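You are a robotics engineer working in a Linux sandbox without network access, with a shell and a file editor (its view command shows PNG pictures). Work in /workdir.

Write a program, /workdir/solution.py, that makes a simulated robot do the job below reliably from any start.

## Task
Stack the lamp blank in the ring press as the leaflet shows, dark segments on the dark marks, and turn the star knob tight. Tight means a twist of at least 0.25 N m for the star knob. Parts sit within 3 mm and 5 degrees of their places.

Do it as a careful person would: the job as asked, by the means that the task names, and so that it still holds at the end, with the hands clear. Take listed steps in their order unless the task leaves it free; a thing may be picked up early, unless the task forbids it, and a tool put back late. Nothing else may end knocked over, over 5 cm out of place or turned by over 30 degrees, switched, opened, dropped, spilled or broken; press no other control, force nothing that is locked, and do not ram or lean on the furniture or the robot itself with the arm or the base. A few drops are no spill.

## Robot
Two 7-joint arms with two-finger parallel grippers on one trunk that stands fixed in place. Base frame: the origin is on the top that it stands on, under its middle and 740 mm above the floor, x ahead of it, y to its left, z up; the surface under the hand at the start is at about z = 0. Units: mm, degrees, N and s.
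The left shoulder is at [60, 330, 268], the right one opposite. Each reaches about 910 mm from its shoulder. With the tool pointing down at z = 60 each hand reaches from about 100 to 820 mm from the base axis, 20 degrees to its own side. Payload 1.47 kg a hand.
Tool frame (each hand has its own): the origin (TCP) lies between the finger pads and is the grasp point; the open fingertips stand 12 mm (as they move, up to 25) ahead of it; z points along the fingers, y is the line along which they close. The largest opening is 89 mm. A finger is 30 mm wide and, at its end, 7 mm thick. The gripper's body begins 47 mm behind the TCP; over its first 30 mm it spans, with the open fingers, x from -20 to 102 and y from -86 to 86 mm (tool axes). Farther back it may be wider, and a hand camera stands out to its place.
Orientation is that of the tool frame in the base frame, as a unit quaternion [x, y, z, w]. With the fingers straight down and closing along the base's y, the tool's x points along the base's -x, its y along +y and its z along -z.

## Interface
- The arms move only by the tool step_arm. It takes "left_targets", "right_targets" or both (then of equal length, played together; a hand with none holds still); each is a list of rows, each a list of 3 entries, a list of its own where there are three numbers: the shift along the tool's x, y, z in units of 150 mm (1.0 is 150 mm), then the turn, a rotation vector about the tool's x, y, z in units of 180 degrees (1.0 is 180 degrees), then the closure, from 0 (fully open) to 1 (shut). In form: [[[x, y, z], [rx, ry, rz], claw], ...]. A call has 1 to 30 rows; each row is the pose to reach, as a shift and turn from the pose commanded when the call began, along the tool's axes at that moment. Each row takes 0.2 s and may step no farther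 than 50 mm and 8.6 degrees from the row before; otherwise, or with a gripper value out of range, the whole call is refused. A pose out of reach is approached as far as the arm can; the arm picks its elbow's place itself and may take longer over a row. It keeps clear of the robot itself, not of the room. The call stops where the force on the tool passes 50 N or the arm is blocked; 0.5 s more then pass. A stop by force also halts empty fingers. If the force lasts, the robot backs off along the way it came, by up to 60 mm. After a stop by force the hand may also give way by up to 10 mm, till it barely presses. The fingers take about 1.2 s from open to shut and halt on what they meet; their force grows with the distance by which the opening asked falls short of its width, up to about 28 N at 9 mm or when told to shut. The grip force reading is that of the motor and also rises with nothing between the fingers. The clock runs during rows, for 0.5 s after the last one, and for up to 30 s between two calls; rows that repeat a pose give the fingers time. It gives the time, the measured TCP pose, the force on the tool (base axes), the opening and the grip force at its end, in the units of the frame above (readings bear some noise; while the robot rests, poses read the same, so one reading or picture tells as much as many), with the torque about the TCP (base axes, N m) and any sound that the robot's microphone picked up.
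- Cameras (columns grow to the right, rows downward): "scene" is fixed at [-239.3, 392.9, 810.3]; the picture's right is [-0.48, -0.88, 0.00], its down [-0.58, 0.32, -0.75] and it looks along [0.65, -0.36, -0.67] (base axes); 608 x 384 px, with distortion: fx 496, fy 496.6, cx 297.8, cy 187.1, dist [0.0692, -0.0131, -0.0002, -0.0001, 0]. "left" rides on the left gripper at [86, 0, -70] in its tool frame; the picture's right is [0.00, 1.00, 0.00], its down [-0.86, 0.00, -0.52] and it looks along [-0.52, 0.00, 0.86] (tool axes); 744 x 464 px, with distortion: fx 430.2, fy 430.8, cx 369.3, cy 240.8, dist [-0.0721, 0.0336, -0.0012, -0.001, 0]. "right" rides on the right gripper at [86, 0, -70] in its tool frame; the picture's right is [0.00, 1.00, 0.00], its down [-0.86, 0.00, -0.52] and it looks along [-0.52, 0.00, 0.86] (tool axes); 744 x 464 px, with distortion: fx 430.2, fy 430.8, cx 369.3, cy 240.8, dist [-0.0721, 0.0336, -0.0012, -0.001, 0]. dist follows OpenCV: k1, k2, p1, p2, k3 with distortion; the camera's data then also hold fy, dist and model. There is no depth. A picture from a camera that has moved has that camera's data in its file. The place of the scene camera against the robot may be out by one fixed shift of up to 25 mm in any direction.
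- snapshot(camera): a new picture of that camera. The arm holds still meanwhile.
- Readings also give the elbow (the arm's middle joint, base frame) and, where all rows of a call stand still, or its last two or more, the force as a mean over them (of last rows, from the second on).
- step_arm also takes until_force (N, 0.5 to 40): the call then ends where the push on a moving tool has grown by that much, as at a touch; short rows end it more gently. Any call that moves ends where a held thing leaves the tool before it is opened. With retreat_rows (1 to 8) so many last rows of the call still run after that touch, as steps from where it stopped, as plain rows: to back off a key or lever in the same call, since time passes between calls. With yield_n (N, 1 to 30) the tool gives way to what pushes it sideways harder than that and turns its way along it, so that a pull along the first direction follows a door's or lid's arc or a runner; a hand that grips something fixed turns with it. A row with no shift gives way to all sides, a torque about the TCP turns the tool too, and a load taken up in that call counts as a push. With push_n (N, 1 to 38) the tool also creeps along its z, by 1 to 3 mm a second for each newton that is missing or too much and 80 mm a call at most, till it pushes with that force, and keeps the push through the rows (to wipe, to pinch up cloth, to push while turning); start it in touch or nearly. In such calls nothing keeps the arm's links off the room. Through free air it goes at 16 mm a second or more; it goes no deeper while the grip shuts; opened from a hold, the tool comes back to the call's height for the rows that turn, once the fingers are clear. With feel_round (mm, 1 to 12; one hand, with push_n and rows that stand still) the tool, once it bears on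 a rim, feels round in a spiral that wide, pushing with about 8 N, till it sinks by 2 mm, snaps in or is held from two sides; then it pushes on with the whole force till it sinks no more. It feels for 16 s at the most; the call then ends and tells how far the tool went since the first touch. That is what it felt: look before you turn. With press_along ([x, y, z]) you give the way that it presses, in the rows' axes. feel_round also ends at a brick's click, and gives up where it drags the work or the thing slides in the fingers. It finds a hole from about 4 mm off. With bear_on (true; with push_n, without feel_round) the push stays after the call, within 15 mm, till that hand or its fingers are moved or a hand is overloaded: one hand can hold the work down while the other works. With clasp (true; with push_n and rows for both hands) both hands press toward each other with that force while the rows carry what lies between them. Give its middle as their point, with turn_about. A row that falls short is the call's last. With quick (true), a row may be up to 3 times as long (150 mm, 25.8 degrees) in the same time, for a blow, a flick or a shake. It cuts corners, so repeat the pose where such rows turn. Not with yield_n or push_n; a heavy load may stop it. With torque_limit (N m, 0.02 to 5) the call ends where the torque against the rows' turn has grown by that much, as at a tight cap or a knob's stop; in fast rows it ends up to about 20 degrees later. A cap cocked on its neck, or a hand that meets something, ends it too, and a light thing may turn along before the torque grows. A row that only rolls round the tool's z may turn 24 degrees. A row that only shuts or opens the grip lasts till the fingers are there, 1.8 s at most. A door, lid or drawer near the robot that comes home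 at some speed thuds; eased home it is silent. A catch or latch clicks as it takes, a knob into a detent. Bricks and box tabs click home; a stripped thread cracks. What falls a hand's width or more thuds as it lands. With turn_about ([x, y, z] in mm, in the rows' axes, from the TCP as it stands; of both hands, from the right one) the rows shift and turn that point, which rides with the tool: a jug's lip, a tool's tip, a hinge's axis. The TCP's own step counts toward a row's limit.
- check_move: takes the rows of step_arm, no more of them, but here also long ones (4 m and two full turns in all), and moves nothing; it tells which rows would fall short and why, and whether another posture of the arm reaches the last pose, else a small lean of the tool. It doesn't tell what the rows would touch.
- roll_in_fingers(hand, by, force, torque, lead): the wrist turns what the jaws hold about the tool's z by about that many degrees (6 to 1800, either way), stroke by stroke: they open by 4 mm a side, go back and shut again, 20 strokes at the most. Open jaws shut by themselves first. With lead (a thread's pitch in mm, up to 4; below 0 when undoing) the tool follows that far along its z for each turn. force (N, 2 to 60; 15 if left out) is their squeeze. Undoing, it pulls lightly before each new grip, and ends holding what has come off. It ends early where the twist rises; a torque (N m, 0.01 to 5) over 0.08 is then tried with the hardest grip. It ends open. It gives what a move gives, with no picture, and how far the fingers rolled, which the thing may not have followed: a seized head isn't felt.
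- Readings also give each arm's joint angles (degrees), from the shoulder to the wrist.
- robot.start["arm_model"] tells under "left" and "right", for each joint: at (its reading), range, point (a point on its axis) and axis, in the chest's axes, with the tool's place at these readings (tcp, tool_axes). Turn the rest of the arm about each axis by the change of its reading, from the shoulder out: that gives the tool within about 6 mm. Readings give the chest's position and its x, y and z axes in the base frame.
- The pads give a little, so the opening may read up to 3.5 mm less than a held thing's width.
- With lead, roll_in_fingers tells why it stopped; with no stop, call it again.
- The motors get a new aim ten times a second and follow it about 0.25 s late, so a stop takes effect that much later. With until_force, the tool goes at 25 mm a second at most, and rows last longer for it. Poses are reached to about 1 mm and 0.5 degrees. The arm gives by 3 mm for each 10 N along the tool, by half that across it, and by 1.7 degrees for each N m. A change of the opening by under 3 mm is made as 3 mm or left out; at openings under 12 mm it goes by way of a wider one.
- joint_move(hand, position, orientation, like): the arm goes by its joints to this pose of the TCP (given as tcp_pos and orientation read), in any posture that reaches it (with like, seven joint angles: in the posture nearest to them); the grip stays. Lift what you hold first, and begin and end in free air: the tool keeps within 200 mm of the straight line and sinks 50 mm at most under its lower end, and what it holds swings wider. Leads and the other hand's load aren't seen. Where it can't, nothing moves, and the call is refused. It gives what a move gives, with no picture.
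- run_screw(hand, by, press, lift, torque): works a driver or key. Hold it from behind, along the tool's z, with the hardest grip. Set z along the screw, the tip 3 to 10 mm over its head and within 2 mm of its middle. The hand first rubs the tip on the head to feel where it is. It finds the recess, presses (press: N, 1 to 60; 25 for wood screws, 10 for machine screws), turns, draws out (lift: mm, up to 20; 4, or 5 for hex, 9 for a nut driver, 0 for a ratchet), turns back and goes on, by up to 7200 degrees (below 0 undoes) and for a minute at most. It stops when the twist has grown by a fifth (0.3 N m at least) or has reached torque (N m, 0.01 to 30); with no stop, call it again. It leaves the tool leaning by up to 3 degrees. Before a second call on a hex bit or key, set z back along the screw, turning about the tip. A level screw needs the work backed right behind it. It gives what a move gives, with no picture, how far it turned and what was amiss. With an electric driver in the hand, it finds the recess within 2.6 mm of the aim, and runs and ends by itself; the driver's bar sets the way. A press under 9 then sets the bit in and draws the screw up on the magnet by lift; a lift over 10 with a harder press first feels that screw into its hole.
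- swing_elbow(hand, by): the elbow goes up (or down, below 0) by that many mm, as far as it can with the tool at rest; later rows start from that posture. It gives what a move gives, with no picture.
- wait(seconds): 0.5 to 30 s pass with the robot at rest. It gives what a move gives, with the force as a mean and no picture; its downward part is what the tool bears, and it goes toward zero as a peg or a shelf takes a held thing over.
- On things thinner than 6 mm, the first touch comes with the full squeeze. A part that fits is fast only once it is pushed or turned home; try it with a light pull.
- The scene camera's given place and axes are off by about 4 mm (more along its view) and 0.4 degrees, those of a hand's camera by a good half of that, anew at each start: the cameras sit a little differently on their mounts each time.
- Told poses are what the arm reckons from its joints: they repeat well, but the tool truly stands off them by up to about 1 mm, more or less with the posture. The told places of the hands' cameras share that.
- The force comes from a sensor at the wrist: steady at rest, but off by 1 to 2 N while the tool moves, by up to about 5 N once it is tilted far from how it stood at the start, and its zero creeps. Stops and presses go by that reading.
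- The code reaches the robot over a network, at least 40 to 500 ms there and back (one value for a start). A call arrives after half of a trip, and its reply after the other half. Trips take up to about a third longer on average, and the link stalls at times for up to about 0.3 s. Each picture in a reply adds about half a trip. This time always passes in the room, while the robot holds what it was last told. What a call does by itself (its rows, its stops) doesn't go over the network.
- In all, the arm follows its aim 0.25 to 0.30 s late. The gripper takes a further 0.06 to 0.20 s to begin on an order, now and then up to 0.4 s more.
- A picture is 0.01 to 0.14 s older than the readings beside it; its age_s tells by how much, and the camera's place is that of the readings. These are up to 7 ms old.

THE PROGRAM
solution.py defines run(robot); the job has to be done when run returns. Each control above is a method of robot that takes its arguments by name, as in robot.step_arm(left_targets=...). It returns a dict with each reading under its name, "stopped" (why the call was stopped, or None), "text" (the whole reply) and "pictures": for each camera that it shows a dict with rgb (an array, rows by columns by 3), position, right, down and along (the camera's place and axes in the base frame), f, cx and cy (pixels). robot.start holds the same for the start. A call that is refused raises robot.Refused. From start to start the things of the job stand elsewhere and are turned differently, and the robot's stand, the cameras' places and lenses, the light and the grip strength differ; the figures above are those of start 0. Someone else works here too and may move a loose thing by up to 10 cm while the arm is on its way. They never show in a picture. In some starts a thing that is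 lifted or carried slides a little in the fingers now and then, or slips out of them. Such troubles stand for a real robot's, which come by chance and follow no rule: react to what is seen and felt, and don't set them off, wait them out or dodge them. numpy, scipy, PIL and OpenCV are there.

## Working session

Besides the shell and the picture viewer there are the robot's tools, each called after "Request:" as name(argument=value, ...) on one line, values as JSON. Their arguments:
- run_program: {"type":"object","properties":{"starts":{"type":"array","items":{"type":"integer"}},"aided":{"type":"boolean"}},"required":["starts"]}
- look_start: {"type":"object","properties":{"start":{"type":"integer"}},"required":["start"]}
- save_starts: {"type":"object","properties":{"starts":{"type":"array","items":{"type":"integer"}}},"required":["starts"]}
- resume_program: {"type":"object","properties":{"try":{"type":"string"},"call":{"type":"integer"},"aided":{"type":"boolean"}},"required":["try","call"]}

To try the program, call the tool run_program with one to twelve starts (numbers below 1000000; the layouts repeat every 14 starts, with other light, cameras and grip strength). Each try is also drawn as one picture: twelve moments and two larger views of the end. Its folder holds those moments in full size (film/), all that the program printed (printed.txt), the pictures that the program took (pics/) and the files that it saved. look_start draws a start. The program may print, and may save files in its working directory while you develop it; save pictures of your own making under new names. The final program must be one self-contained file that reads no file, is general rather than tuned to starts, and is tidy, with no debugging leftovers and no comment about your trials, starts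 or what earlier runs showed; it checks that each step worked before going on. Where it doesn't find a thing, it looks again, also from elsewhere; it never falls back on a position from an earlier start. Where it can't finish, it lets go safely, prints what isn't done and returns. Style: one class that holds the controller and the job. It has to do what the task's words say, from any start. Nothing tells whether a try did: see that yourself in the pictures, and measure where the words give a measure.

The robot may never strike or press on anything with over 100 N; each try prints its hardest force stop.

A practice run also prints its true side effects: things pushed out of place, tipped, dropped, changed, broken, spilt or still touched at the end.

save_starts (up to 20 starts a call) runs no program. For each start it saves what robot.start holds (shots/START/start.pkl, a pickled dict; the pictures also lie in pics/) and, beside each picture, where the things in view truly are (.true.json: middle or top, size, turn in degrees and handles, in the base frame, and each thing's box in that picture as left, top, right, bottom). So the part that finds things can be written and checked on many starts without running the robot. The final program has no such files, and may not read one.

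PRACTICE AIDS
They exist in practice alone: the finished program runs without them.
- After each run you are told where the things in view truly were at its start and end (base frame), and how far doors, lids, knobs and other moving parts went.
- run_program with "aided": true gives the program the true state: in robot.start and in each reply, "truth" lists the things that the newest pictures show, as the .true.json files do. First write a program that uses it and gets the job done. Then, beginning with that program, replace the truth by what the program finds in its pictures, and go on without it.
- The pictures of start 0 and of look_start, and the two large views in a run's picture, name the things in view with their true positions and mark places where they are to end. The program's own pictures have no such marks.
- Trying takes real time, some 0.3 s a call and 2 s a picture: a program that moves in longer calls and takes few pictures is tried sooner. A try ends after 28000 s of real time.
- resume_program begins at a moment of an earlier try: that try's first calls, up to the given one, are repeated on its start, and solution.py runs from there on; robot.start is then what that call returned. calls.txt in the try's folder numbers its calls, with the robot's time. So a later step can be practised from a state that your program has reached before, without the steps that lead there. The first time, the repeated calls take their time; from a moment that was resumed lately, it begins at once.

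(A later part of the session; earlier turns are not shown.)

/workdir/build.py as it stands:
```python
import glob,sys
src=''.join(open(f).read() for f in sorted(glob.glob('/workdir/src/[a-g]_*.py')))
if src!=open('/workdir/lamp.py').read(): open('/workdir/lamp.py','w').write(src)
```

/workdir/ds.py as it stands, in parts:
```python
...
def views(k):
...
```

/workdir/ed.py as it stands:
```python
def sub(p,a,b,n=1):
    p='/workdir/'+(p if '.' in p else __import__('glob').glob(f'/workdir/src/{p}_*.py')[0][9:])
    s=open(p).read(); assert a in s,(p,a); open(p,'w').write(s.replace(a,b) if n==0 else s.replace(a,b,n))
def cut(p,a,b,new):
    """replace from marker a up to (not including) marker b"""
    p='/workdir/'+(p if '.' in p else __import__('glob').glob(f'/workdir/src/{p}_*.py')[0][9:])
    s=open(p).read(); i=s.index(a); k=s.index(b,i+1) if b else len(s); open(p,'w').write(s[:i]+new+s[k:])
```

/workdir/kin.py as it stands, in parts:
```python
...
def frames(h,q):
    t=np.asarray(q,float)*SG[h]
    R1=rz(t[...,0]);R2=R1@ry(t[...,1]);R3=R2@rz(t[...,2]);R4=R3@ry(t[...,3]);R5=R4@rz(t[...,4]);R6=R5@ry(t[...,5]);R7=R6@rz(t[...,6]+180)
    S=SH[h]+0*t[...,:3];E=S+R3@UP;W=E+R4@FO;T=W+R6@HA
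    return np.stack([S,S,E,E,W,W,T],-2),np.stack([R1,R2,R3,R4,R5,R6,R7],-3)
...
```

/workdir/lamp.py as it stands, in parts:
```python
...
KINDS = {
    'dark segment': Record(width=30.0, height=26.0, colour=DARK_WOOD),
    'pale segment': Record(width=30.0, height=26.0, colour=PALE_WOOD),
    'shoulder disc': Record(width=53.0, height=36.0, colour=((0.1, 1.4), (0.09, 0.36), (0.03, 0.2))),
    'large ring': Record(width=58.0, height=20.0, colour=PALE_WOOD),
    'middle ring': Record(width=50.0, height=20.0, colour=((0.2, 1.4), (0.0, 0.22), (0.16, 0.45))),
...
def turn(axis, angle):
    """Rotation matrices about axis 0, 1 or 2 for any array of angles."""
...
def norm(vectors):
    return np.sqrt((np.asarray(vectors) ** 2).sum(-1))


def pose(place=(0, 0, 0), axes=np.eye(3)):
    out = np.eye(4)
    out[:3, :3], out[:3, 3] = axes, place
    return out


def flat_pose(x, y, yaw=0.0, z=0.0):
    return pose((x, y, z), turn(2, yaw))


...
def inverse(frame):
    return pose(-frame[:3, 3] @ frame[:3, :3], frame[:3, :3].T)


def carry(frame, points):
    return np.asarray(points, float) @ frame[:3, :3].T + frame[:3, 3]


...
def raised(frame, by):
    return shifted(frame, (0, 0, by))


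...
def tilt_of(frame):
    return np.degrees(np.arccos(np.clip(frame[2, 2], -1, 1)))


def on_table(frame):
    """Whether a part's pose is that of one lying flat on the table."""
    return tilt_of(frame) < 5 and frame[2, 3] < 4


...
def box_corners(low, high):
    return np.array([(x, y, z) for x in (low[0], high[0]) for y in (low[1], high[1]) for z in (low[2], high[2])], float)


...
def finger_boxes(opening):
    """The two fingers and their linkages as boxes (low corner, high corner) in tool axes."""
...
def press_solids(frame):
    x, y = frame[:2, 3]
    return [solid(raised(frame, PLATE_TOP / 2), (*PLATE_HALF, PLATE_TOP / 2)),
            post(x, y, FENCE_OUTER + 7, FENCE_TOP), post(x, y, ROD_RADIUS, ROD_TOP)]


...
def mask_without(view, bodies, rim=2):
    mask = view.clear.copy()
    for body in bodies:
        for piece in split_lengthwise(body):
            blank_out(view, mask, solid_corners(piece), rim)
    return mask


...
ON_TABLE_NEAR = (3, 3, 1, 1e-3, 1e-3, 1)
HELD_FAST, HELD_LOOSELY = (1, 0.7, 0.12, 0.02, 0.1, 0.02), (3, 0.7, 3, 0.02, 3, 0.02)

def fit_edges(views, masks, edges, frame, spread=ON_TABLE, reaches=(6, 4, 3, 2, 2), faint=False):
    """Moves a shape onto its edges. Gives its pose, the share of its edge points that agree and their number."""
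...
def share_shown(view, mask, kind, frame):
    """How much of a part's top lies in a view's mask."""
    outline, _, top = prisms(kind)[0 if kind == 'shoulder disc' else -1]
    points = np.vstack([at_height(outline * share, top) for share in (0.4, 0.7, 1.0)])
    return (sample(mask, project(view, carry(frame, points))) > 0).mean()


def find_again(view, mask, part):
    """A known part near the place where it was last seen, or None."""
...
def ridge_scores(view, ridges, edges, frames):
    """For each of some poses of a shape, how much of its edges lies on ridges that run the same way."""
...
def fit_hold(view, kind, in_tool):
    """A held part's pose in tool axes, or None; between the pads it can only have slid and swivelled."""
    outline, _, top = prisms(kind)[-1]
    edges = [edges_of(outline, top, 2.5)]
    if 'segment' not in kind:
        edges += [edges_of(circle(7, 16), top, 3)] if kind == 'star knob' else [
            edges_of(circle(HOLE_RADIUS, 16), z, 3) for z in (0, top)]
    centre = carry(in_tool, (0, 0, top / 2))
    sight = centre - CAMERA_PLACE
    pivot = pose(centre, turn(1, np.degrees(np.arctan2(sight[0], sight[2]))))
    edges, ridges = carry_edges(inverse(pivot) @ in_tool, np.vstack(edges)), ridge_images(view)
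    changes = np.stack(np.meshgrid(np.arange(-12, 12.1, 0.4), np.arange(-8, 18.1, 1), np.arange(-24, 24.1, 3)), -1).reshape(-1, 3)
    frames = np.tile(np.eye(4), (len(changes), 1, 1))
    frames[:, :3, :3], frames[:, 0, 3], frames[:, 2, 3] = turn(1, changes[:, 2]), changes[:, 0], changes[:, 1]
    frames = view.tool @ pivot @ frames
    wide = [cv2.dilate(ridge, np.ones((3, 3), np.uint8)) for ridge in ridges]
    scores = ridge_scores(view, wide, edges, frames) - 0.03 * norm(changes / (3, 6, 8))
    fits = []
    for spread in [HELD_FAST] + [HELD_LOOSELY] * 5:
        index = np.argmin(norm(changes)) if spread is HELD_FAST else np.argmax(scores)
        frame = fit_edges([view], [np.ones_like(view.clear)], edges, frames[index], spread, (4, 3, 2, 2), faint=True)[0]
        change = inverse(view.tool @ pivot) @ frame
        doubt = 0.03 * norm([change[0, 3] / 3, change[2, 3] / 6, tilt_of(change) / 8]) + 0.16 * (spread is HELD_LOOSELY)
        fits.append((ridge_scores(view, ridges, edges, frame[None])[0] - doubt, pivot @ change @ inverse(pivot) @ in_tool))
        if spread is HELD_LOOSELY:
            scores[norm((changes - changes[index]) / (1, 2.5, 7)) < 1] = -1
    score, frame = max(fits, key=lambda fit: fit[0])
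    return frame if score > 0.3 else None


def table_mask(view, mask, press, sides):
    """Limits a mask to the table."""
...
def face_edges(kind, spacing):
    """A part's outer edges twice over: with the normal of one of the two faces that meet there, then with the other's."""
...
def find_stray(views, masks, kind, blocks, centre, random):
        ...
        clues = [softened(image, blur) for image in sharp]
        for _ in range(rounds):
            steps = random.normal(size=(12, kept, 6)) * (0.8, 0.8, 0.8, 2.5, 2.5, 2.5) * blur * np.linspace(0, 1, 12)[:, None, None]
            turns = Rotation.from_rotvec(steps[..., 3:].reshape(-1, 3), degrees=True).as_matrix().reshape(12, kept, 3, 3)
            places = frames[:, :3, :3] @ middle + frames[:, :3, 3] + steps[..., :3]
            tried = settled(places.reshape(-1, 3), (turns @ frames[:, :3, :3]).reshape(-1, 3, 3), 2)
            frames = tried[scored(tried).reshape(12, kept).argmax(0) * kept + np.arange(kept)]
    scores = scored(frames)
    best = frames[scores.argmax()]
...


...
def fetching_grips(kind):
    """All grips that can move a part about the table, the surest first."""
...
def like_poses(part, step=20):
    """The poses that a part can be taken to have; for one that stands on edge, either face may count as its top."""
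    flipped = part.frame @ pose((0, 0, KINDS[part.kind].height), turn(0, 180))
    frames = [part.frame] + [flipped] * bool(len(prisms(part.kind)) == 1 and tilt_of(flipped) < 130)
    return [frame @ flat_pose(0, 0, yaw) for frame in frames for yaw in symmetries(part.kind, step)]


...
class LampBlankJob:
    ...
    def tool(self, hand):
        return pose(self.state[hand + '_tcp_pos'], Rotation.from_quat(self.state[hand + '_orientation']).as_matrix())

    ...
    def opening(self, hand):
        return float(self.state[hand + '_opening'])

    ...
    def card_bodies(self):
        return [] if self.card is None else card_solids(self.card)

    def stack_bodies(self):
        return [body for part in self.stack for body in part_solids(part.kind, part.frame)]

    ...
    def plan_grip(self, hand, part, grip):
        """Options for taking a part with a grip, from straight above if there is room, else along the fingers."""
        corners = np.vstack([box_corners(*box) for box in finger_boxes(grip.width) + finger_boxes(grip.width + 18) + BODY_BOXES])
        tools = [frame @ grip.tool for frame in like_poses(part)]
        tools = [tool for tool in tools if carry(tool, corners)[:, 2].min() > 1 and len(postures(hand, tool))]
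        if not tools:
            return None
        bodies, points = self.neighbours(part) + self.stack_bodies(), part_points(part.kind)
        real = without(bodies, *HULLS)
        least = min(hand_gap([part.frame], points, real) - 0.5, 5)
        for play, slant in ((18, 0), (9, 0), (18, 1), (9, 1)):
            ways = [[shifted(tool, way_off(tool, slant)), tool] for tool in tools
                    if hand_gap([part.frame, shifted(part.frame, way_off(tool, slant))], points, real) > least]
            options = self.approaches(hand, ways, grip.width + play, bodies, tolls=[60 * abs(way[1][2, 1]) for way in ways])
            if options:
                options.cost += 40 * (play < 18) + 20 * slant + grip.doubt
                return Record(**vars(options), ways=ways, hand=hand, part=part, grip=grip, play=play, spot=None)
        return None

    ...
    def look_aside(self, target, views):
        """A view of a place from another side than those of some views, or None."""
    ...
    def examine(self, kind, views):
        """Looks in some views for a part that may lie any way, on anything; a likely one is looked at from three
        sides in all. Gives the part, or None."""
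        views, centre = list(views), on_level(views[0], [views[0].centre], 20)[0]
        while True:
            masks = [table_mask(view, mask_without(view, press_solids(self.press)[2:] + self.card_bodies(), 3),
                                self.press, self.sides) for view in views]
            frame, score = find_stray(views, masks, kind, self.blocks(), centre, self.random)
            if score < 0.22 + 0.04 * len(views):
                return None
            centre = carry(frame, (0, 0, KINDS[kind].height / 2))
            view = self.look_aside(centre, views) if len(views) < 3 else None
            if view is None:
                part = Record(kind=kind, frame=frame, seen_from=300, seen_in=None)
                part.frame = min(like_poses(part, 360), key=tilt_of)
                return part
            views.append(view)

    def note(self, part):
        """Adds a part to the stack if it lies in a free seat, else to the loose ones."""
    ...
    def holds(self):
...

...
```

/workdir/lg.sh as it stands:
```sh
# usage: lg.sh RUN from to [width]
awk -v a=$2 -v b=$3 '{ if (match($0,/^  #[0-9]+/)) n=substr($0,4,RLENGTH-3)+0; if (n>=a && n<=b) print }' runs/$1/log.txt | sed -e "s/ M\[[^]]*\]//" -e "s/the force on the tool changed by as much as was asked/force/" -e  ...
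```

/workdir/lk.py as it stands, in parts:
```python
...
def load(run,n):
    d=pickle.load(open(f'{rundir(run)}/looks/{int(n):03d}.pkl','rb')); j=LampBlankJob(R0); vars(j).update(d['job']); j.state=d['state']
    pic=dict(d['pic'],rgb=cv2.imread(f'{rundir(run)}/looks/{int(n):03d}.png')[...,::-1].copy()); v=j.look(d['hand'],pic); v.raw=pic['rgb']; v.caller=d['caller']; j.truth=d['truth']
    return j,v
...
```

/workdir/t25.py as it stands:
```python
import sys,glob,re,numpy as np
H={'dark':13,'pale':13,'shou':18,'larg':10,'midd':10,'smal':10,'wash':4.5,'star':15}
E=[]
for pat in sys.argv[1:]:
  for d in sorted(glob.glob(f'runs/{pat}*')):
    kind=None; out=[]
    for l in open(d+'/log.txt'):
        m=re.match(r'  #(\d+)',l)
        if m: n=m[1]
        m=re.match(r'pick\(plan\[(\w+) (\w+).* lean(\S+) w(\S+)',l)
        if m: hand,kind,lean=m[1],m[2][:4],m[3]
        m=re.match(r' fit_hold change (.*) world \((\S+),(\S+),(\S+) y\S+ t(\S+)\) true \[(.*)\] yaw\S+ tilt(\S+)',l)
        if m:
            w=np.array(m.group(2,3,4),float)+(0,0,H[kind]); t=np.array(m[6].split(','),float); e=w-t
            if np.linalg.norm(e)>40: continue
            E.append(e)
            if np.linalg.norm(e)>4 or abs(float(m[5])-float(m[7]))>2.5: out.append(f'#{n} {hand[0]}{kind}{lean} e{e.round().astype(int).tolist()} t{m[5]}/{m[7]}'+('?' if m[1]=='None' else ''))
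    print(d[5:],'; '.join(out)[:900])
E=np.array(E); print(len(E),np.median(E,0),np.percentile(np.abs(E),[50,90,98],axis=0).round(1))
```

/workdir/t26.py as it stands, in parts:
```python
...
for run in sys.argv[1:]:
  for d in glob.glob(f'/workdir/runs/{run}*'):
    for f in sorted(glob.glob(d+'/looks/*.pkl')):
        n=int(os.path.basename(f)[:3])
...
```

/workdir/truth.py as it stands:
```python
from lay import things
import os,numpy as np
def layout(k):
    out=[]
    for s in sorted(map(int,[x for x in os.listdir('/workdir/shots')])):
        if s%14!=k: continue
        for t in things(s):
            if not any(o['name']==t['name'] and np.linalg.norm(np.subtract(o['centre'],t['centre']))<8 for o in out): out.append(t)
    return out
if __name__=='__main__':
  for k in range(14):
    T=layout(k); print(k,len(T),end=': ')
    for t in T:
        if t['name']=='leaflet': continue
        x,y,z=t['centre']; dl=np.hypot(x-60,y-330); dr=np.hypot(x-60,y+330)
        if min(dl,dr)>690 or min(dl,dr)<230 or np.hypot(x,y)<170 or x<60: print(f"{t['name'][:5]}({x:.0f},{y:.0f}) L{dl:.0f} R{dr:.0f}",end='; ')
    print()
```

Request:
run_program(starts=[56,60,61], aided=true)

```text
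start 56: the program ran to its end; ended at 604 s after 326 calls; force stops 0; side effects: none; picture: runs/030_start56/film.png
truly, at the start (base frame, mm): dark segment middle [429.0, 258.0, 13.0], turned -126.0 degrees; pale segment middle [274.0, 136.0, 13.0], turned 121.0 degrees; dark segment middle [799.0, 140.0, 13.0], turned -124.0 degrees; pale segment middle [174.0, 127.0, 13.0], turned -20.0 degrees; dark segment middle [580.0, 212.0, 13.0], turned 163.0 degrees; pale segment middle [204.0, -31.0, 13.0], turned -32.0 degrees; dark segment middle [847.0, 50.0, 13.0], turned -74.0 degrees; pale segment middle [111.0, -38.0, 13.0], turned -82.0 degrees; shoulder disc middle [640.0, -116.0, 18.0], turned 172.0 degrees; large neck ring middle [481.0, -123.0, 10.0], turned 152.0 degrees; middle neck ring middle [338.0, -114.0, 10.0], turned -173.0 degrees; small neck ring middle [201.0, -125.0, 10.0], turned -23.0 degrees; thick washer middle [121.0, -151.0, 5.0], turned -119.0 degrees; star knob middle [707.0, 82.0, 15.0], turned -15.0 degrees; leaflet middle [420.0, -339.0, 133.0], turned 174.0 degrees
truly, at the end (base frame, mm): dark segment middle [400.0, 55.0, 31.0], turned -90.0 degrees; pale segment middle [274.0, 136.0, 13.0], turned 121.0 degrees; dark segment middle [295.0, 72.0, 15.0], turned -47.0 degrees; pale segment middle [174.0, 127.0, 13.0], turned -20.0 degrees; dark segment middle [459.0, 114.0, 31.0], turned -180.0 degrees; pale segment middle [204.0, -31.0, 13.0], turned -32.0 degrees; dark segment middle [520.0, 55.0, 31.0], turned 90.0 degrees; pale segment middle [111.0, -38.0, 13.0], turned -82.0 degrees; shoulder disc middle [640.0, -116.0, 18.0], turned 172.0 degrees; large neck ring middle [481.0, -123.0, 10.0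], turned 152.0 degrees; middle neck ring middle [338.0, -114.0, 10.0], turned -173.0 degrees; small neck ring middle [201.0, -125.0, 10.0], turned -23.0 degrees; thick washer middle [121.0, -151.0, 5.0], turned -119.0 degrees; star knob middle [707.0, 82.0, 15.0], turned -15.0 degrees; leaflet middle [420.0, -339.0, 133.0], turned 174.0 degrees
stack 3 real 564

start 60: the program ran to its end; ended at 484 s after 253 calls; force stops 0; side effects: none; picture: runs/030_start60/film.png
truly, at the start (base frame, mm): dark segment middle [618.0, 168.0, 13.0], turned -86.0 degrees; pale segment middle [150.0, 243.0, 13.0], turned 84.0 degrees; dark segment middle [388.0, 239.0, 13.0], turned -23.0 degrees; pale segment middle [492.0, -110.0, 13.0], turned 176.0 degrees; dark segment middle [796.0, 225.0, 13.0], turned 9.0 degrees; pale segment middle [184.0, 168.0, 13.0], turned 153.0 degrees; dark segment middle [906.0, 132.0, 13.0], turned 37.0 degrees; pale segment middle [276.0, 108.0, 13.0], turned 48.0 degrees; shoulder disc middle [673.0, -99.0, 18.0], turned -51.0 degrees; large neck ring middle [121.0, -180.0, 10.0], turned -101.0 degrees; middle neck ring middle [243.0, -25.0, 10.0], turned 124.0 degrees; small neck ring middle [103.0, 154.0, 10.0], turned 126.0 degrees; thick washer middle [362.0, -120.0, 5.0], turned -12.0 degrees; star knob middle [834.0, 6.0, 15.0], turned -105.0 degrees; leaflet middle [421.0, -342.0, 133.0], turned 180.0 degrees
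truly, at the end (base frame, mm): dark segment middle [459.0, -5.0, 31.0], turned 0.0 degrees; pale segment middle [150.0, 243.0, 13.0], turned 84.0 degrees; dark segment middle [401.0, 55.0, 31.0], turned -90.0 degrees; pale segment middle [494.0, -116.0, 13.0], turned 169.0 degrees; dark segment middle [520.0, 56.0, 31.0], turned 91.0 degrees; pale segment middle [184.0, 168.0, 13.0], turned 153.0 degrees; dark segment middle [461.0, 115.0, 31.0], turned -179.0 degrees; pale segment middle [276.0, 108.0, 13.0], turned 48.0 degrees; shoulder disc middle [673.0, -99.0, 18.0], turned -51.0 degrees; large neck ring middle [121.0, -180.0, 10.0], turned -101.0 degrees; middle neck ring middle [243.0, -25.0, 10.0], turned 124.0 degrees; small neck ring middle [103.0, 154.0, 10.0], turned 126.0 degrees; thick washer middle [362.0, -120.0, 5.0], turned -12.0 degrees; star knob middle [834.0, 6.0, 15.0], turned -105.0 degrees; leaflet middle [421.0, -342.0, 133.0], turned 180.0 degrees
stack 4 real 450

start 61: the program ran to its end; ended at 412 s after 245 calls; force stops 0; side effects: none; picture: runs/030_start61/film.png
truly, at the start (base frame, mm): dark segment middle [848.0, 115.0, 13.0], turned 171.0 degrees; dark segment middle [603.0, 88.0, 13.0], turned -94.0 degrees; pale segment middle [77.0, 132.0, 13.0], turned 118.0 degrees; dark segment middle [722.0, 286.0, 13.0], turned -75.0 degrees; pale segment middle [435.0, 189.0, 13.0], turned 147.0 degrees; dark segment middle [820.0, -9.0, 13.0], turned -136.0 degrees; pale segment middle [280.0, 246.0, 13.0], turned -17.0 degrees; shoulder disc middle [643.0, -77.0, 18.0], turned 173.0 degrees; large neck ring middle [156.0, -142.0, 10.0], turned 59.0 degrees; middle neck ring middle [236.0,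 162.0, 10.0], turned 128.0 degrees; small neck ring middle [240.0, 13.0, 10.0], turned -81.0 degrees; thick washer middle [387.0, -145.0, 5.0], turned -17.0 degrees; star knob middle [717.0, 92.0, 15.0], turned 162.0 degrees; leaflet middle [393.0, -357.0, 133.0], turned -180.0 degrees
truly, at the end (base frame, mm): dark segment middle [410.0, -6.0, 31.0], turned 0.0 degrees; pale segment middle [192.0, 296.0, 13.0], turned -145.0 degrees; dark segment middle [469.0, 56.0, 31.0], turned 89.0 degrees; pale segment middle [77.0, 132.0, 13.0], turned 118.0 degrees; dark segment middle [411.0, 114.0, 31.0], turned -180.0 degrees; pale segment middle [435.0, 189.0, 13.0], turned 147.0 degrees; dark segment middle [350.0, 56.0, 31.0], turned 90.0 degrees; pale segment middle [280.0, 246.0, 13.0], turned -17.0 degrees; shoulder disc middle [643.0, -77.0, 18.0], turned 173.0 degrees; large neck ring middle [156.0, -142.0, 10.0], turned 59.0 degrees; middle neck ring middle [236.0, 162.0, 10.0], turned 128.0 degrees; small neck ring middle [237.0, 12.0, 10.0], turned -79.0 degrees; thick washer middle [387.0, -145.0, 5.0], turned -17.0 degrees; star knob middle [717.0, 92.0, 15.0], turned 162.0 degrees; leaflet middle [393.0, -357.0, 133.0], turned -180.0 degrees
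stack 4 real 399
```

```bash
cd /workdir && python3 ev.py 030; grep -h "find_stray\|CHAOS\|lies_at\|^pick" runs/030_start56/log.txt | cut -c1-170 | sed 's/dark segment//'
```

```text
030_start56 s0#25 pick-FAIL; s0#25 search; s0#42 ex:dark(389.4,223.1,-0.3 y137.7 t0.8) [20s]; s2#88 fetch; s2#125 DROP; s2#128 search; s2#137 ex:dark(554.9,76.9,21.1 y-178.2 t17.9) [16s]; s2#137 fetch; s2#192 slid(-4,0,-6deg); s3#203 fetch; s3#245 slid(-3,1,-4deg); s3#251 DROP; s3#254 search; s3#273 ex:dark(285.0,63.2,14.6 y5.9 t89.8) [23s]; s3#273 NOPLAN; s3#273 forget:dark segment; s3#273 search; s3#288 ex:dark(304.0,80.9,14.9 y-59.4 t89.7) [19s]; s3#288 NOPLAN; s3#288 forget:dark segment; s3#288 search; s3#295 ex:dark(304.0,81.2,14.3 y-62.3 t89.7) [16s]; s3#295 NOPLAN; s3#295 forget:dark segment; s3#295 search; s3#303 ex:dark(284.7,63.3,15.3 y77.0 t89.9) [15s]; s3#303 NOPLAN; s3#303 forget:dark segment; s3#303 search; s3#309 forget:dark segment; s3#309 forget:dark segment; s3#309 pick-FAIL; s3#312 forget:dark segment; s3#312 forget:dark segment; s3#312 pick-FAIL; s3#312 search; s3#320 ex:dark(303.3,81.3,15.1 y165.2 t89.8) [15s]; s3#320 NOPLAN; s3#320 forget:dark segment; s3#320 search; s3#326 moved8.1:dark segment; s3#326 pick-FAIL; s3#326 END stack 3 real 564s
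030_start60 s0#15 near-17idx181; s0#28 pick-FAIL; s0#28 search; s0#42 ex:dark(459.4,205.7,0.2 y-114.1 t1.7) [19s]; s1#79 DROP; s1#82 search; s1#91 ex:dark(537.0,-91.1,-0.4 y-95.7 t1.1) [18s]; s2#114 fetch; s2#152 DROP; s2#155 search; s2#168 ex:dark(425.2,119.9,24.7 y-159.6 t14.9) [15s]; s2#168 fetch; s2#177 slid(-3,1,-1deg); s2#193 slid(-2,1,-4deg); s3#208 fetch; s3#239 slid(-3,1,-4deg); s3#239 travel-FAIL; s4#253 END stack 4 real 450s
030_start61 s0#15 near-21idx181; s0#26 DROP; s0#29 search; s0#41 ex:dark(576.7,52.9,-2.5 y-122.9 t0.4) [17s]; s0#54 refused; s0#56 refused; s0#62 slid(-4,1,-5deg); s1#82 slid(-3,3,-2deg); s2#116 refused; s2#120 DROP; s2#123 search; s2#142 ex:dark(394.6,263.9,-1.1 y172.4 t1.1) [22s]; s2#157 slid(-4,2,-1deg); s3#185 DROP; s3#188 search; s3#195 ex:dark(255.5,47.6,15.3 y158.8 t89.6) [16s]; s3#195 fetch; s3#208 slid(-1,4,3deg); s3#228 slid(-5,2,-7deg); s4#245 END stack 4 real 399s
pick(plan[right (429.2,259.1,0.0 y144.5 t0.0) lean36 w30.0 play18 c44 spotNone]) real31
 find_stray  views1 score 1.03 (388.8,223.9,-0.9 y137.5 t0.4) c [388.9 223.8  12.1] true [390.0, 224.0, 13.0] yaw138 tilt0
 find_stray  views2 score 1.03 (389.3,223.2,-0.3 y137.7 t0.8) c [389.2 223.4  12.7] true [390.0, 224.0, 13.0] yaw138 tilt0
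 find_stray  views3 score 1.02 (389.1,223.4,25.7 y137.7 t179.2) c [389.3 223.2  12.7] true [390.0, 224.0, 13.0] yaw138 tilt0
pick(plan[left (389.4,223.1,0.0 y137.7 t0.0) lean36 w30.0 play18 c39 spotNone]) real71
 lies_at True share0.92 n57 off0.3 (399.9,55.1,18.0 y-180.0 t0.0) true [400.0, 55.0, 31.0] yaw-180 tilt0
pick(plan[left (579.7,211.6,0.0 y72.8 t0.0) lean36 w30.0 play18 c32 spotNone]) real103
 lies_at True share0.94 n58 off1.6 (459.4,114.6,18.0 y90.0 t0.0) true [459.0, 114.0, 31.0] yaw90 tilt0
pick(plan[left (847.9,50.4,-0.0 y-163.2 t0.0) lean38 w57.4 play18 c186 spot(600.0,270.0,0.0 y0.0 t0.0)]) real137
pick(plan[left (599.8,270.2,0.0 y-0.3 t0.0) lean36 w30.0 play18 c41 spotNone]) real177
CHAOS drop  (538.5,71.5,62.8 y-169.1 t5.3)
 find_stray  views1 score 0.81 (555.1,76.6,21.9 y-179.0 t16.4) c [558.8  76.8  34.3] true [560.0, 76.0, 35.0] yaw-179 tilt19
 find_stray  views2 score 0.74 (563.1,76.6,47.4 y-179.6 t160.5) c [558.8  75.8  35.1] true [560.0, 76.0, 35.0] yaw-179 tilt19
 find_stray  views3 score 0.78 (554.9,76.9,21.1 y-178.2 t17.9) c [558.9  76.7  33.5] true [560.0, 76.0, 35.0] yaw-179 tilt19
pick(plan[left (554.9,76.9,21.1 y-178.2 t17.9) lean38 w30 play18 c143 spot(30.0,150.0,0.0 y90.0 t0.0)]) real223
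pick(plan[right (29.9,149.8,0.0 y90.2 t0.0) lean36 w30.0 play18 c45 spotNone]) real264
 lies_at True share0.73 n45 off1.1 (519.1,54.4,18.0 y0.0 t0.0) true [520.0, 55.0, 31.0] yaw0 tilt0
pick(plan[left (798.4,141.5,-0.0 y146.1 t0.0) lean38 w57.4 play18 c150 spot(570.0,270.0,0.0 y0.0 t0.0)]) real316
pick(plan[left (570.4,270.0,0.0 y0.2 t0.0) lean36 w30.0 play18 c53 spotNone]) real379
CHAOS drop  (322.8,89.1,43.6 y-134.6 t1.3)
 find_stray  views1 score 1.02 (284.9,63.3,14.7 y137.3 t90.2) c [294.4  72.1  14.7] true [295.0, 72.0, 15.0] yaw-137 tilt90
 find_stray  views2 score 1.00 (284.7,63.8,14.4 y-21.6 t89.9) c [294.2  72.6  14.4] true [295.0, 72.0, 15.0] yaw-137 tilt90
 find_stray  views3 score 0.99 (285.0,63.2,14.6 y5.9 t89.8) c [294.4  72.1  14.6] true [295.0, 72.0, 15.0] yaw-137 tilt90
 find_stray  views1 score 1.00 (302.6,81.0,14.8 y-165.0 t89.3) c [293.3  71.9  14.9] true [295.0, 72.0, 15.0] yaw-137 tilt90
 find_stray  views2 score 1.01 (303.6,80.7,16.1 y6.8 t90.6) c [294.2  71.7  16. ] true [295.0, 72.0, 15.0] yaw-137 tilt90
 find_stray  views3 score 1.00 (304.0,80.9,14.9 y-59.4 t89.7) c [294.5  72.   15. ] true [295.0, 72.0, 15.0] yaw-137 tilt90
 find_stray  views1 score 1.02 (303.5,81.4,13.3 y-62.5 t89.6) c [294.   72.5  13.4] true [295.0, 72.0, 15.0] yaw-137 tilt90
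 find_stray  views2 score 1.03 (304.4,81.0,14.3 y116.2 t90.1) c [295.   72.   14.3] true [295.0, 72.0, 15.0] yaw-137 tilt90
 find_stray  views3 score 1.01 (304.0,81.2,14.3 y-62.3 t89.7) c [294.5  72.3  14.3] true [295.0, 72.0, 15.0] yaw-137 tilt90
 find_stray  views1 score 1.05 (302.3,81.5,13.6 y-166.0 t89.7) c [292.8  72.6  13.6] true [295.0, 72.0, 15.0] yaw-137 tilt90
 find_stray  views2 score 1.01 (303.4,81.3,15.2 y16.7 t90.2) c [294.   72.2  15.2] true [295.0, 72.0, 15.0] yaw-137 tilt90
 find_stray  views3 score 1.00 (284.7,63.3,15.3 y77.0 t89.9) c [294.1  72.3  15.3] true [295.0, 72.0, 15.0] yaw-137 tilt90
pick(plan[right (299.2,70.2,0.0 y-136.1 t0.0) lean36 w30.0 play18 c52 spotNone]) real523
pick(plan[right (291.2,72.0,-0.0 y43.2 t0.0) lean36 w30.0 play18 c30 spotNone]) real529
 find_stray  views1 score 1.01 (302.1,81.0,12.5 y-178.4 t89.6) c [292.7  72.   12.6] true [295.0, 72.0, 15.0] yaw-137 tilt90
 find_stray  views2 score 0.98 (284.4,63.2,14.9 y165.6 t90.2) c [293.8  72.2  14.9] true [295.0, 72.0, 15.0] yaw-137 tilt90
 find_stray  views3 score 0.98 (284.5,63.3,15.2 y165.2 t90.2) c [293.9  72.3  15.1] true [295.0, 72.0, 15.0] yaw-137 tilt90
pick(plan[right (299.1,71.1,0.0 y-137.8 t0.0) lean36 w30.0 play18 c55 spotNone]) real559
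```

```bash
cd /workdir && python3 t25.py 030 | tail -30; bash lg.sh 030_start56 20 27 200; bash lg.sh 030_start60 238 242 200
```

```text
030_start56 #148 ldark38 e[-5, 1, -2] t17.8/18; #192 rdark36 e[0, -2, -3] t6.2/0; #194 rdark36 e[-1, 0, -2] t0.4/7; #245 ldark36 e[0, 2, -3] t3.9/0
030_start60 #177 ldark38 e[-2, 4, -1] t16.5/15; #193 ldark36 e[0, -3, -2] t4.3/0; #199 ldark36 e[-1, 0, -2] t0.0/4; #239 ldark36 e[1, 2, -2] t3.9/0; #244 ldark36 e[-1, -1, -2] t0.3/4
030_start61 #62 rdark36 e[-1, -2, -2] t4.5/0; #64 rdark36 e[0, -1, -2] t0.1/5; #157 rdark36 e[-3, 0, -4] t1.3/1; #159 rdark36 e[-1, 0, -4] t0.5/1; #208 ldark48 e[11, 9, 11] t86.9/90; #215 ldark48 e[-1, 0, -2] t0.2/174; #228 ldark36 e[-2, 3, -3] t7.2/180; #236 ldark36 e[0, -1, -2] t0.1/172
46 [-0.3  -0.2  -0.65] [[0.6 0.4 0.7]
 [1.8 2.4 2.9]
 [5.2 4.8 4.7]]
  #20 look right by pick
  upd dark segment(579.7,211.6,0.0 y72.8) by 0.8 true [580.0, 212.0, 13.0] yaw73 tilt0
  upd dark segment(428.4,258.2,0.0 y144.0) by 1.2 true [429.0, 258.0, 13.0] yaw144 tilt0
  #21 t37 step_ r 1  p[424.3 252.5  80.3] F[2.1 2.8 1. ] op48.3 g0.1  
  #22 t40 step_ r 11 {uf6} p[424.5 252.   39.4] F[1.6 2.7 0.9] op48.3 g0.2  
  #23 t42 step_ r 1  p[423.9 253.4  39.4] F[1.9 2.9 1. ] op0.0 g20.6  
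 suspect[[423.9 253.4  39.4] 200] -> None
  #24 t44 step_ r 1  p[423.9 253.4  39.3] F[1.9 2.8 1. ] op48.3 g0.1  
 lose[right 48.00] -> None
  #25 t46 step_ r 6  p[424.5 251.8 100.8] F[1.5 3.  0.7] op48.3 g0.1  
 pick -> False [14s]
=== state 25 stack 0 loose 13 unseen 751
search(dark segment) real44
  #26 t49 joint r  dq1 p[503.6 206.  154.7] F[ 1.2  1.3 -0.1] op48.3 g0.1  
  #27 t50 joint r  dq2 p[447.5 170.1 228.5] F[ 0.  -0.5  0. ] op48.3 g0.1  
  #238 t458 step_ l 6  p[510.9 276.8 101.4] F[0.8 0.  0.9] op30.0 g26.6  
  #239 look left by check_hold
 fit_hold change [-3.4  0.   0.6 -0.  -4.   0. ] world (510.8,271.7,60.0 y-0.6 t3.9) true [510.0, 270.0, 75.0] yaw-1 tilt0
 pick -> True [16s]
put_in() real422
 TRAVEL FAILED left
  #240 t461 joint l  dq3 p[560.4 197.2 111.1] F[1.8 1.2 0.9] op30.0 g27.0  
  #241 t463 joint l  dq1 p[535.8 146.  111.5] F[0.5 0.4 1.1] op30.0 g26.6  
  #242 t465 joint l  dq4 p[451.9 142.3 138.8] F[1.2 0.2 0.7] op30.0 g26.5  
 carry_to[None] -> [(459.9,142.7,98.0 y90.1) (459.9,120.7,64.0 y90.1) (459.9,120.7,26.0 y90.1) (459.9,114.7,26.0 y90.1) (459.9,114.7,18.0 y90.1)] [7s]
```

```bash
cd /workdir && cat > /tmp/e8.py <<'EOF'
from ed import *
sub('c',"(1, 0.7, 0.12, 0.02, 0.1, 0.02)","(1, 0.7, 1, 0.02, 0.1, 0.02)")
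sub('d',"        fits.append((ridge_scores(view, ridges, edges, frame[None])[0] - doubt,","        change[2, 3] *= spread is HELD_LOOSELY\n        fits.append((ridge_scores(view, ridges, edges, frame[None])[0] - doubt,")
EOF
PYTHONPATH=.:$PYTHONPATH python3 /tmp/e8.py; cat > t30.py <<'EOF'
"""refit holds offline: first check after each pick"""
from lk import *
import sys
for run in sys.argv[1:]:
  for d in sorted(glob.glob(f'/workdir/runs/{run}*')):
    out=[]
    for f in sorted(glob.glob(d+'/looks/*.pkl')):
        n=int(os.path.basename(f)[:3]); D=pickle.load(open(f,'rb'))
        if D['caller']!='check_hold' or D['job']['held'].first is not D['job']['held'].frame: continue
        j,v=load(d,n); h=j.held; F=fit_hold(v,h.kind,h.frame)
        T=j.truth['things'] if isinstance(j.truth,dict) else j.truth
        if F is None: out.append(f'#{n} None'); continue
        W=v.tool@F; c=carry(W,(0,0,KINDS[h.kind].height/2)); t=min(T,key=lambda t:norm(t['centre']-c))
        ch=inverse(h.frame)@F
        out.append(f"#{n}{h.kind[0]} {norm(ch[:3,3]):.1f}/{tilt_of(ch):.0f} e{(c-t['centre']).round().astype(int).tolist()}{tilt_of(W):.0f}/{t['tilt']}".replace(', ',','))
    print(d[-11:],' '.join(out))
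EOF
python3 t30.py 030; cat > /tmp/v.py <<'EOF'
from t9 import *
kind='dark segment'; g=[g for g in fetching_grips(kind) if g.width==61][0]
F=pose((350,300,15),turn(1,90)); print(g.tool,g.rest,g.doubt); tool=F@g.tool; print(tool)
print(carry(tool,np.vstack([box_corners(*b) for b in finger_boxes(61)]))[:,2].min())
EOF
cp /tmp/v.py v.py; python3 v.py
```

```text
030_start56 #51d 0.3/0 e[0,0,0]0/0 #75d 0.4/0 e[0,0,0]1/1 #102d 0.6/0 e[0,0,-1]0/1 #121d 0.6/0 e[0,0,0]0/0 #148d 0.1/0 e[-1,1,-2]18/18 #184d 0.5/0 e[0,0,0]0/1 #228d 0.8/0 e[-1,-1,-1]0/1 #245d 0.1/0 e[0,0,0]0/0
030_start60 #51d 0.4/0 e[0,-1,0]0/0 #76d 0.7/0 e[0,-1,0]0/0 #100d 0.3/0 e[1,0,1]0/1 #128d 0.4/0 e[0,0,0]0/0 #146d 2.1/4 e[0,-1,-2]4/0 #177d 1.1/0 e[0,0,1]15/15 #193d 0.4/0 e[-1,-1,0]0/0 #218d 0.5/0 e[0,0,0]0/1 #239d 0.5/0 e[1,0,1]0/0
030_start61 #24d 0.7/0 e[-1,0,0]0/1 #52d 0.2/0 e[-1,0,0]0/0 #82d 0.2/0 e[1,1,1]0/0 #110d 0.4/0 e[0,1,-1]0/0 #151d 0.1/0 e[0,0,0]0/0 #179d 0.6/0 e[-1,0,-1]0/0 #208d 0.6/0 e[-1,-2,0]90/90 #228d 0.6/0 e[0,1,2]0/180
[[ 0.02 -0.    1.   -6.86]
 [-0.   -1.   -0.    0.  ]
 [ 1.    0.   -0.02 17.36]
 [ 0.    0.    0.    1.  ]] [[ 0.9   0.    0.44  0.  ]
 [ 0.    1.   -0.    0.  ]
 [-0.44  0.    0.9   6.58]
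 [ 0.    0.    0.    1.  ]] 149.5
[[  1.    -0.    -0.02 367.36]
 [ -0.    -1.    -0.   300.  ]
 [ -0.02   0.    -1.    21.86]
 [  0.     0.     0.     1.  ]]
0.9764278068814889
```

```bash
cd /workdir && cat > /tmp/e9.py <<'EOF'
from ed import *
sub('f',"[:, 2].min() > 1 and len","[:, 2].min() > 0.4 and len")
sub('d','''    best = frames[scores.argmax()]
    return fit_edges(views, [image[..., 2] for image in sharp], np.vstack(face_edges(kind, 3)), best, (1, 1, 1, 2, 2, 2), (2, 2), True)[0], scores.max()''',
'''    best = fit_edges(views, [image[..., 2] for image in sharp], np.vstack(face_edges(kind, 3)), frames[scores.argmax()],
                     (1, 1, 1, 2, 2, 2), (2, 2), faint=True)[0]
    lowest = carry(best, all_edges[0, :, :3])[:, 2].min()
    return raised(best, -lowest * (lowest < 3)), scores.max()''')
cut('g','''            view = self.look_aside(centre, views) if len''','''            views.append(view)''','''            part = Record(kind=kind, frame=frame, seen_from=300, seen_in=None)
            part.frame = min(like_poses(part, 360), key=tilt_of)
            view = None if len(views) == 3 or on_table(part.frame) and score > 0.8 else self.look_aside(centre, views)
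            if view is None:
                return part
''')
EOF
PYTHONPATH=.:$PYTHONPATH python3 /tmp/e9.py; cat > t31.py <<'EOF'
"""shares of flat fits on true parts"""
from lk import *
import sys
NM={'dark s':'dark segment','pale s':'pale segment','should':'shoulder disc','large ':'large ring','middle':'middle ring','small ':'small ring','thick ':'washer','star k':'star knob'}
rows={}
for run in sys.argv[1:]:
  for d in glob.glob(f'/workdir/runs/{run}*'):
    for f in sorted(glob.glob(d+'/looks/*.pkl')):
        n=int(os.path.basename(f)[:3])
        if pickle.load(open(f,'rb'))['caller'] not in('pick','look_from'): continue
        j,v=load(d,n); m=table_mask(v,mask_without(v,press_solids(j.press)+j.stack_bodies()+j.card_bodies(),3),j.press,j.sides)
        T=j.truth['things'] if isinstance(j.truth,dict) else j.truth
        for t in T or []:
            k=NM.get(t['name'][:6])
            if not k or t['centre'][2]>20: continue
            F=flat_pose(*t['centre'][:2],t['yaw']-90*('segm' in k)); dist=norm(v.frame[:3,3]-F[:3,3])
            if share_shown(v,m,k,F)>0.6 and dist<520:
                p=find_again(v,m,Record(kind=k,frame=F))
                rows.setdefault((k[:5] if t['tilt']<3 or t['tilt']>177 else 'ASKEW '+k,dist<260),[]).append(p.share if p else 0)
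for k,r in sorted(rows.items()): print(k,len(r),np.percentile(r,[0,2,10,50,100]))
EOF
python3 t31.py 030 029
```

```text
('ASKEW dark segment', np.False_) 19 [0.   0.   0.   0.   0.68]
('ASKEW dark segment', np.True_) 3 [0.52 0.52 0.52 0.52 0.56]
('ASKEW star knob', np.False_) 3 [0.   0.   0.   0.   0.58]
('ASKEW star knob', np.True_) 1 [0. 0. 0. 0. 0.]
('dark ', np.False_) 25 [0.79 0.8  0.87 0.97 1.  ]
('dark ', np.True_) 67 [0.58 0.7  0.81 0.95 1.  ]
('large', np.False_) 12 [0.81 0.83 0.91 0.99 1.  ]
('large', np.True_) 9 [0.98 0.98 0.99 1.   1.  ]
('middl', np.False_) 26 [0.51 0.7  0.98 1.   1.  ]
('middl', np.True_) 12 [0.6  0.68 0.95 1.   1.  ]
('pale ', np.False_) 79 [0.77 0.84 0.89 0.97 1.  ]
('pale ', np.True_) 65 [0.58 0.58 0.62 0.99 1.  ]
('shoul', np.False_) 6 [0.56 0.56 0.58 0.62 0.79]
('shoul', np.True_) 8 [0.59 0.59 0.61 0.68 0.91]
('small', np.False_) 17 [0.94 0.95 0.96 0.99 1.  ]
('small', np.True_) 11 [0.6  0.62 0.69 1.   1.  ]
('star ', np.False_) 12 [0.   0.15 0.68 0.87 0.95]
('star ', np.True_) 12 [0.69 0.69 0.7  0.79 0.94]
('washe', np.False_) 11 [0.9  0.91 0.92 0.97 1.  ]
('washe', np.True_) 12 [0.8  0.83 0.96 1.   1.  ]
```

```bash
cd /workdir && cat > /tmp/e10.py <<'EOF'
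from ed import *
sub('g',"return -3.6 < self.opening(self.held.hand) - self.held.width < 3","return 0.91 * self.held.width < self.opening(self.held.hand) < self.held.width + 3")
EOF
PYTHONPATH=.:$PYTHONPATH python3 /tmp/e10.py; python3 t29.py 2 | grep "(-1"; echo '{"chaos":{"p":0.6,"at":[3,5,6,7,8,9,10,11,12,13]},"stuck":14}' > conf.json
```

```text
dark segment (-1, 0, 0) 0 [352. 309.] right lean89 w61 d150 c241 rest26 down1.00 y0.00 3s
dark segment (-1, 0, 0) 5 [ 526. -181.] right lean89 w61 d150 c231 rest26 down1.00 y0.00 3s
```

Request:
run_program(starts=[56,62,63,66,68], aided=true)

```text
start 56: the program ran to its end; ended at 696 s after 382 calls; force stops 0; side effects: none; picture: runs/031_start56/film.png
truly, at the start (base frame, mm): dark segment middle [429.0, 258.0, 13.0], turned -126.0 degrees; pale segment middle [274.0, 136.0, 13.0], turned 121.0 degrees; dark segment middle [799.0, 140.0, 13.0], turned -124.0 degrees; pale segment middle [174.0, 127.0, 13.0], turned -20.0 degrees; dark segment middle [580.0, 212.0, 13.0], turned 163.0 degrees; pale segment middle [204.0, -31.0, 13.0], turned -32.0 degrees; dark segment middle [847.0, 50.0, 13.0], turned -74.0 degrees; pale segment middle [111.0, -38.0, 13.0], turned -82.0 degrees; shoulder disc middle [640.0, -116.0, 18.0], turned 172.0 degrees; large neck ring middle [481.0, -123.0, 10.0], turned 152.0 degrees; middle neck ring middle [338.0, -114.0, 10.0], turned -173.0 degrees; small neck ring middle [201.0, -125.0, 10.0], turned -23.0 degrees; thick washer middle [121.0, -151.0, 5.0], turned -119.0 degrees; star knob middle [707.0, 82.0, 15.0], turned -15.0 degrees; leaflet middle [420.0, -339.0, 133.0], turned 174.0 degrees
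truly, at the end (base frame, mm): dark segment middle [459.0, 115.0, 31.0], turned -180.0 degrees; pale segment middle [502.0, 12.0, 31.0], turned 45.0 degrees; dark segment middle [400.0, 55.0, 31.0], turned -90.0 degrees; pale segment middle [418.0, 13.0, 31.0], turned -45.0 degrees; dark segment middle [460.0, -5.0, 31.0], turned 0.0 degrees; pale segment middle [417.0, 97.0, 31.0], turned -135.0 degrees; dark segment middle [521.0, 54.0, 31.0], turned 90.0 degrees; pale segment middle [484.0, 77.0, 38.0], turned 79.0 degrees; shoulder disc middle [640.0, -116.0, 18.0], turned 172.0 degrees; large neck ring middle [481.0, -123.0, 10.0], turned 152.0 degrees; middle neck ring middle [338.0, -114.0, 10.0], turned -173.0 degrees; small neck ring middle [201.0, -125.0, 10.0], turned -23.0 degrees; thick washer middle [121.0, -151.0, 5.0], turned -119.0 degrees; star knob middle [707.0, 82.0, 15.0], turned -15.0 degrees; leaflet middle [420.0, -339.0, 133.0], turned 174.0 degrees
stack 7 real 680

start 62: the program ran to its end; ended at 1328 s after 705 calls; force stops 0; side effects: none; picture: runs/031_start62/film.png
truly, at the start (base frame, mm): dark segment middle [277.0, 650.0, 13.0], turned 169.0 degrees; pale segment middle [479.0, -157.0, 13.0], turned 133.0 degrees; dark segment middle [509.0, 218.0, 13.0], turned -169.0 degrees; pale segment middle [220.0, 17.0, 13.0], turned 34.0 degrees; dark segment middle [224.0, 387.0, 13.0], turned 2.0 degrees; pale segment middle [169.0, -217.0, 13.0], turned 118.0 degrees; dark segment middle [108.0, 626.0, 13.0], turned -12.0 degrees; pale segment middle [462.0, 146.0, 13.0], turned -14.0 degrees; shoulder disc middle [435.0, 499.0, 18.0], turned 86.0 degrees; large neck ring middle [379.0, -37.0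, 10.0], turned -97.0 degrees; middle neck ring middle [512.0, 61.0, 10.0], turned -42.0 degrees; small neck ring middle [217.0, -135.0, 10.0], turned 17.0 degrees; thick washer middle [307.0, -166.0, 5.0], turned 79.0 degrees; star knob middle [55.0, 510.0, 15.0], turned -169.0 degrees
truly, at the end (base frame, mm): dark segment middle [295.0, 150.0, 31.0], turned 0.0 degrees; pale segment middle [338.0, 167.0, 31.0], turned 45.0 degrees; shoulder disc middle [295.0, 210.0, 62.0], turned 10.0 degrees; large neck ring middle [295.0, 210.0, 90.0], turned -163.0 degrees; middle neck ring middle [295.0, 210.0, 110.0], turned -147.0 degrees; small neck ring middle [295.0, 210.0, 130.0], turned 75.0 degrees; star knob middle [295.0, 210.0, 164.0], turned 167.0 degrees
Done.
stack 14 real 1290

start 63: the program ran to its end; ended at 1252 s after 705 calls; force stops 0; side effects: none; picture: runs/031_start63/film.png
truly, at the start (base frame, mm): dark segment middle [261.0, -73.0, 13.0], turned -93.0 degrees; pale segment middle [705.0, -105.0, 13.0], turned -110.0 degrees; dark segment middle [190.0, -182.0, 13.0], turned -33.0 degrees; pale segment middle [745.0, -336.0, 13.0], turned -76.0 degrees; dark segment middle [29.0, -227.0, 13.0], turned 7.0 degrees; pale segment middle [621.0, -79.0, 13.0], turned 111.0 degrees; dark segment middle [401.0, -313.0, 13.0], turned 147.0 degrees; pale segment middle [783.0, -83.0, 13.0], turned 76.0 degrees; shoulder disc middle [223.0, 141.0, 18.0], turned -91.0 degrees; large neck ring middle [623.0, 50.0, 10.0], turned -14.0 degrees; middle neck ring middle [380.0, 106.0, 10.0], turned 9.0 degrees; small neck ring middle [784.0, 66.0, 10.0], turned 29.0 degrees; thick washer middle [691.0, -227.0, 5.0],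 turned 2.0 degrees; star knob middle [135.0, 1.0, 15.0], turned 67.0 degrees
truly, at the end (base frame, mm): pale segment middle [398.0, -97.0, 31.0], turned -45.0 degrees; dark segment middle [440.0, -116.0, 31.0], turned 0.0 degrees; pale segment middle [482.0, -13.0, 31.0], turned 135.0 degrees; pale segment middle [482.0, -97.0, 31.0], turned 45.0 degrees; dark segment middle [500.0, -55.0, 31.0], turned 90.0 degrees; shoulder disc middle [440.0, -54.0, 62.0], turned -108.0 degrees; large neck ring middle [440.0, -55.0, 90.0], turned -71.0 degrees; middle neck ring middle [441.0, -54.0, 110.0], turned -24.0 degrees; small neck ring middle [439.0, -55.0, 130.0], turned -145.0 degrees; thick washer middle [440.0, -54.0, 144.0], turned 80.0 degrees; star knob middle [440.0, -55.0, 164.0], turned -130.0 degrees
Done.
stack 14 real 1251

start 66: the program ran to its end; ended at 1315 s after 746 calls; force stops 0; side effects: none; picture: runs/031_start66/film.png
truly, at the start (base frame, mm): dark segment middle [455.0, -147.0, 13.0], turned 38.0 degrees; pale segment middle [534.0, 195.0, 13.0], turned -22.0 degrees; dark segment middle [627.0, 199.0, 13.0], turned -109.0 degrees; pale segment middle [285.0, 130.0, 13.0], turned -56.0 degrees; dark segment middle [866.0, 66.0, 13.0], turned 1.0 degrees; pale segment middle [132.0, 197.0, 13.0], turned 33.0 degrees; dark segment middle [874.0, 164.0, 13.0], turned -111.0 degrees; pale segment middle [384.0, 235.0, 13.0], turned 116.0 degrees; shoulder disc middle [678.0, -73.0, 18.0], turned -50.0 degrees; large neck ring middle [293.0, -81.0, 10.0], turned 101.0 degrees; middle neck ring middle [260.0, 35.0, 10.0], turned 111.0 degrees; small neck ring middle [187.0, 39.0, 10.0], turned 167.0 degrees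; thick washer middle [92.0, 66.0, 5.0], turned 22.0 degrees; star knob middle [653.0, 110.0, 15.0], turned -133.0 degrees; leaflet middle [450.0, -338.0, 133.0], turned -174.0 degrees
truly, at the end (base frame, mm): dark segment middle [400.0, 54.0, 31.0], turned -90.0 degrees; pale segment middle [418.0, 12.0, 31.0], turned -45.0 degrees; dark segment middle [460.0, -5.0, 31.0], turned -180.0 degrees; pale segment middle [417.0, 96.0, 31.0], turned -135.0 degrees; dark segment middle [460.0, 115.0, 31.0], turned 180.0 degrees; shoulder disc middle [460.0, 55.0, 62.0], turned 10.0 degrees; large neck ring middle [460.0, 55.0, 90.0], turned 38.0 degrees; middle neck ring middle [461.0, 55.0, 110.0], turned 90.0 degrees; small neck ring middle [459.0, 55.0, 130.0], turned 108.0 degrees; thick washer middle [460.0, 55.0, 145.0], turned -53.0 degrees; star knob middle [369.0, -113.0, 15.0], turned -144.0 degrees; leaflet middle [450.0, -338.0, 133.0], turned -174.0 degrees
stack 13 real 1286

start 68: the program ran to its end; ended at 1127 s after 638 calls; force stops 0; side effects: none; picture: runs/031_start68/film.png
truly, at the start (base frame, mm): dark segment middle [406.0, -228.0, 13.0], turned 120.0 degrees; pale segment middle [606.0, -12.0, 13.0], turned -95.0 degrees; dark segment middle [158.0, -143.0, 13.0], turned 60.0 degrees; pale segment middle [486.0, 147.0, 13.0], turned 44.0 degrees; dark segment middle [260.0, -81.0, 13.0], turned 113.0 degrees; pale segment middle [594.0, 85.0, 13.0], turned -46.0 degrees; dark segment middle [75.0, -100.0, 13.0], turned 179.0 degrees; pale segment middle [802.0, -96.0, 13.0], turned 170.0 degrees; shoulder disc middle [205.0, 119.0, 18.0], turned 17.0 degrees; large neck ring middle [681.0, 28.0, 10.0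], turned 106.0 degrees; middle neck ring middle [385.0, 149.0, 10.0], turned -69.0 degrees; small neck ring middle [637.0, -122.0, 10.0], turned -164.0 degrees; thick washer middle [589.0, 172.0, 5.0], turned -96.0 degrees; star knob middle [249.0, -227.0, 15.0], turned -160.0 degrees; leaflet middle [566.0, 322.0, 133.0], turned 5.0 degrees
truly, at the end (base frame, mm): pale segment middle [397.0, -12.0, 31.0], turned -135.0 degrees; pale segment middle [483.0, -97.0, 31.0], turned 45.0 degrees; dark segment middle [501.0, -55.0, 31.0], turned 90.0 degrees; dark segment middle [441.0, -115.0, 31.0], turned 180.0 degrees; pale segment middle [482.0, -13.0, 31.0], turned 135.0 degrees; shoulder disc middle [441.0, -55.0, 62.0], turned -71.0 degrees; large neck ring middle [440.0, -55.0, 90.0], turned 47.0 degrees; middle neck ring middle [440.0, -55.0, 110.0], turned 135.0 degrees; small neck ring middle [440.0, -55.0, 130.0], turned -145.0 degrees; thick washer middle [441.0, -55.0, 144.0], turned -107.0 degrees; star knob middle [440.0, -55.0, 164.0], turned 58.0 degrees; leaflet middle [566.0, 322.0, 133.0], turned 5.0 degrees
Done.
stack 14 real 1232
```

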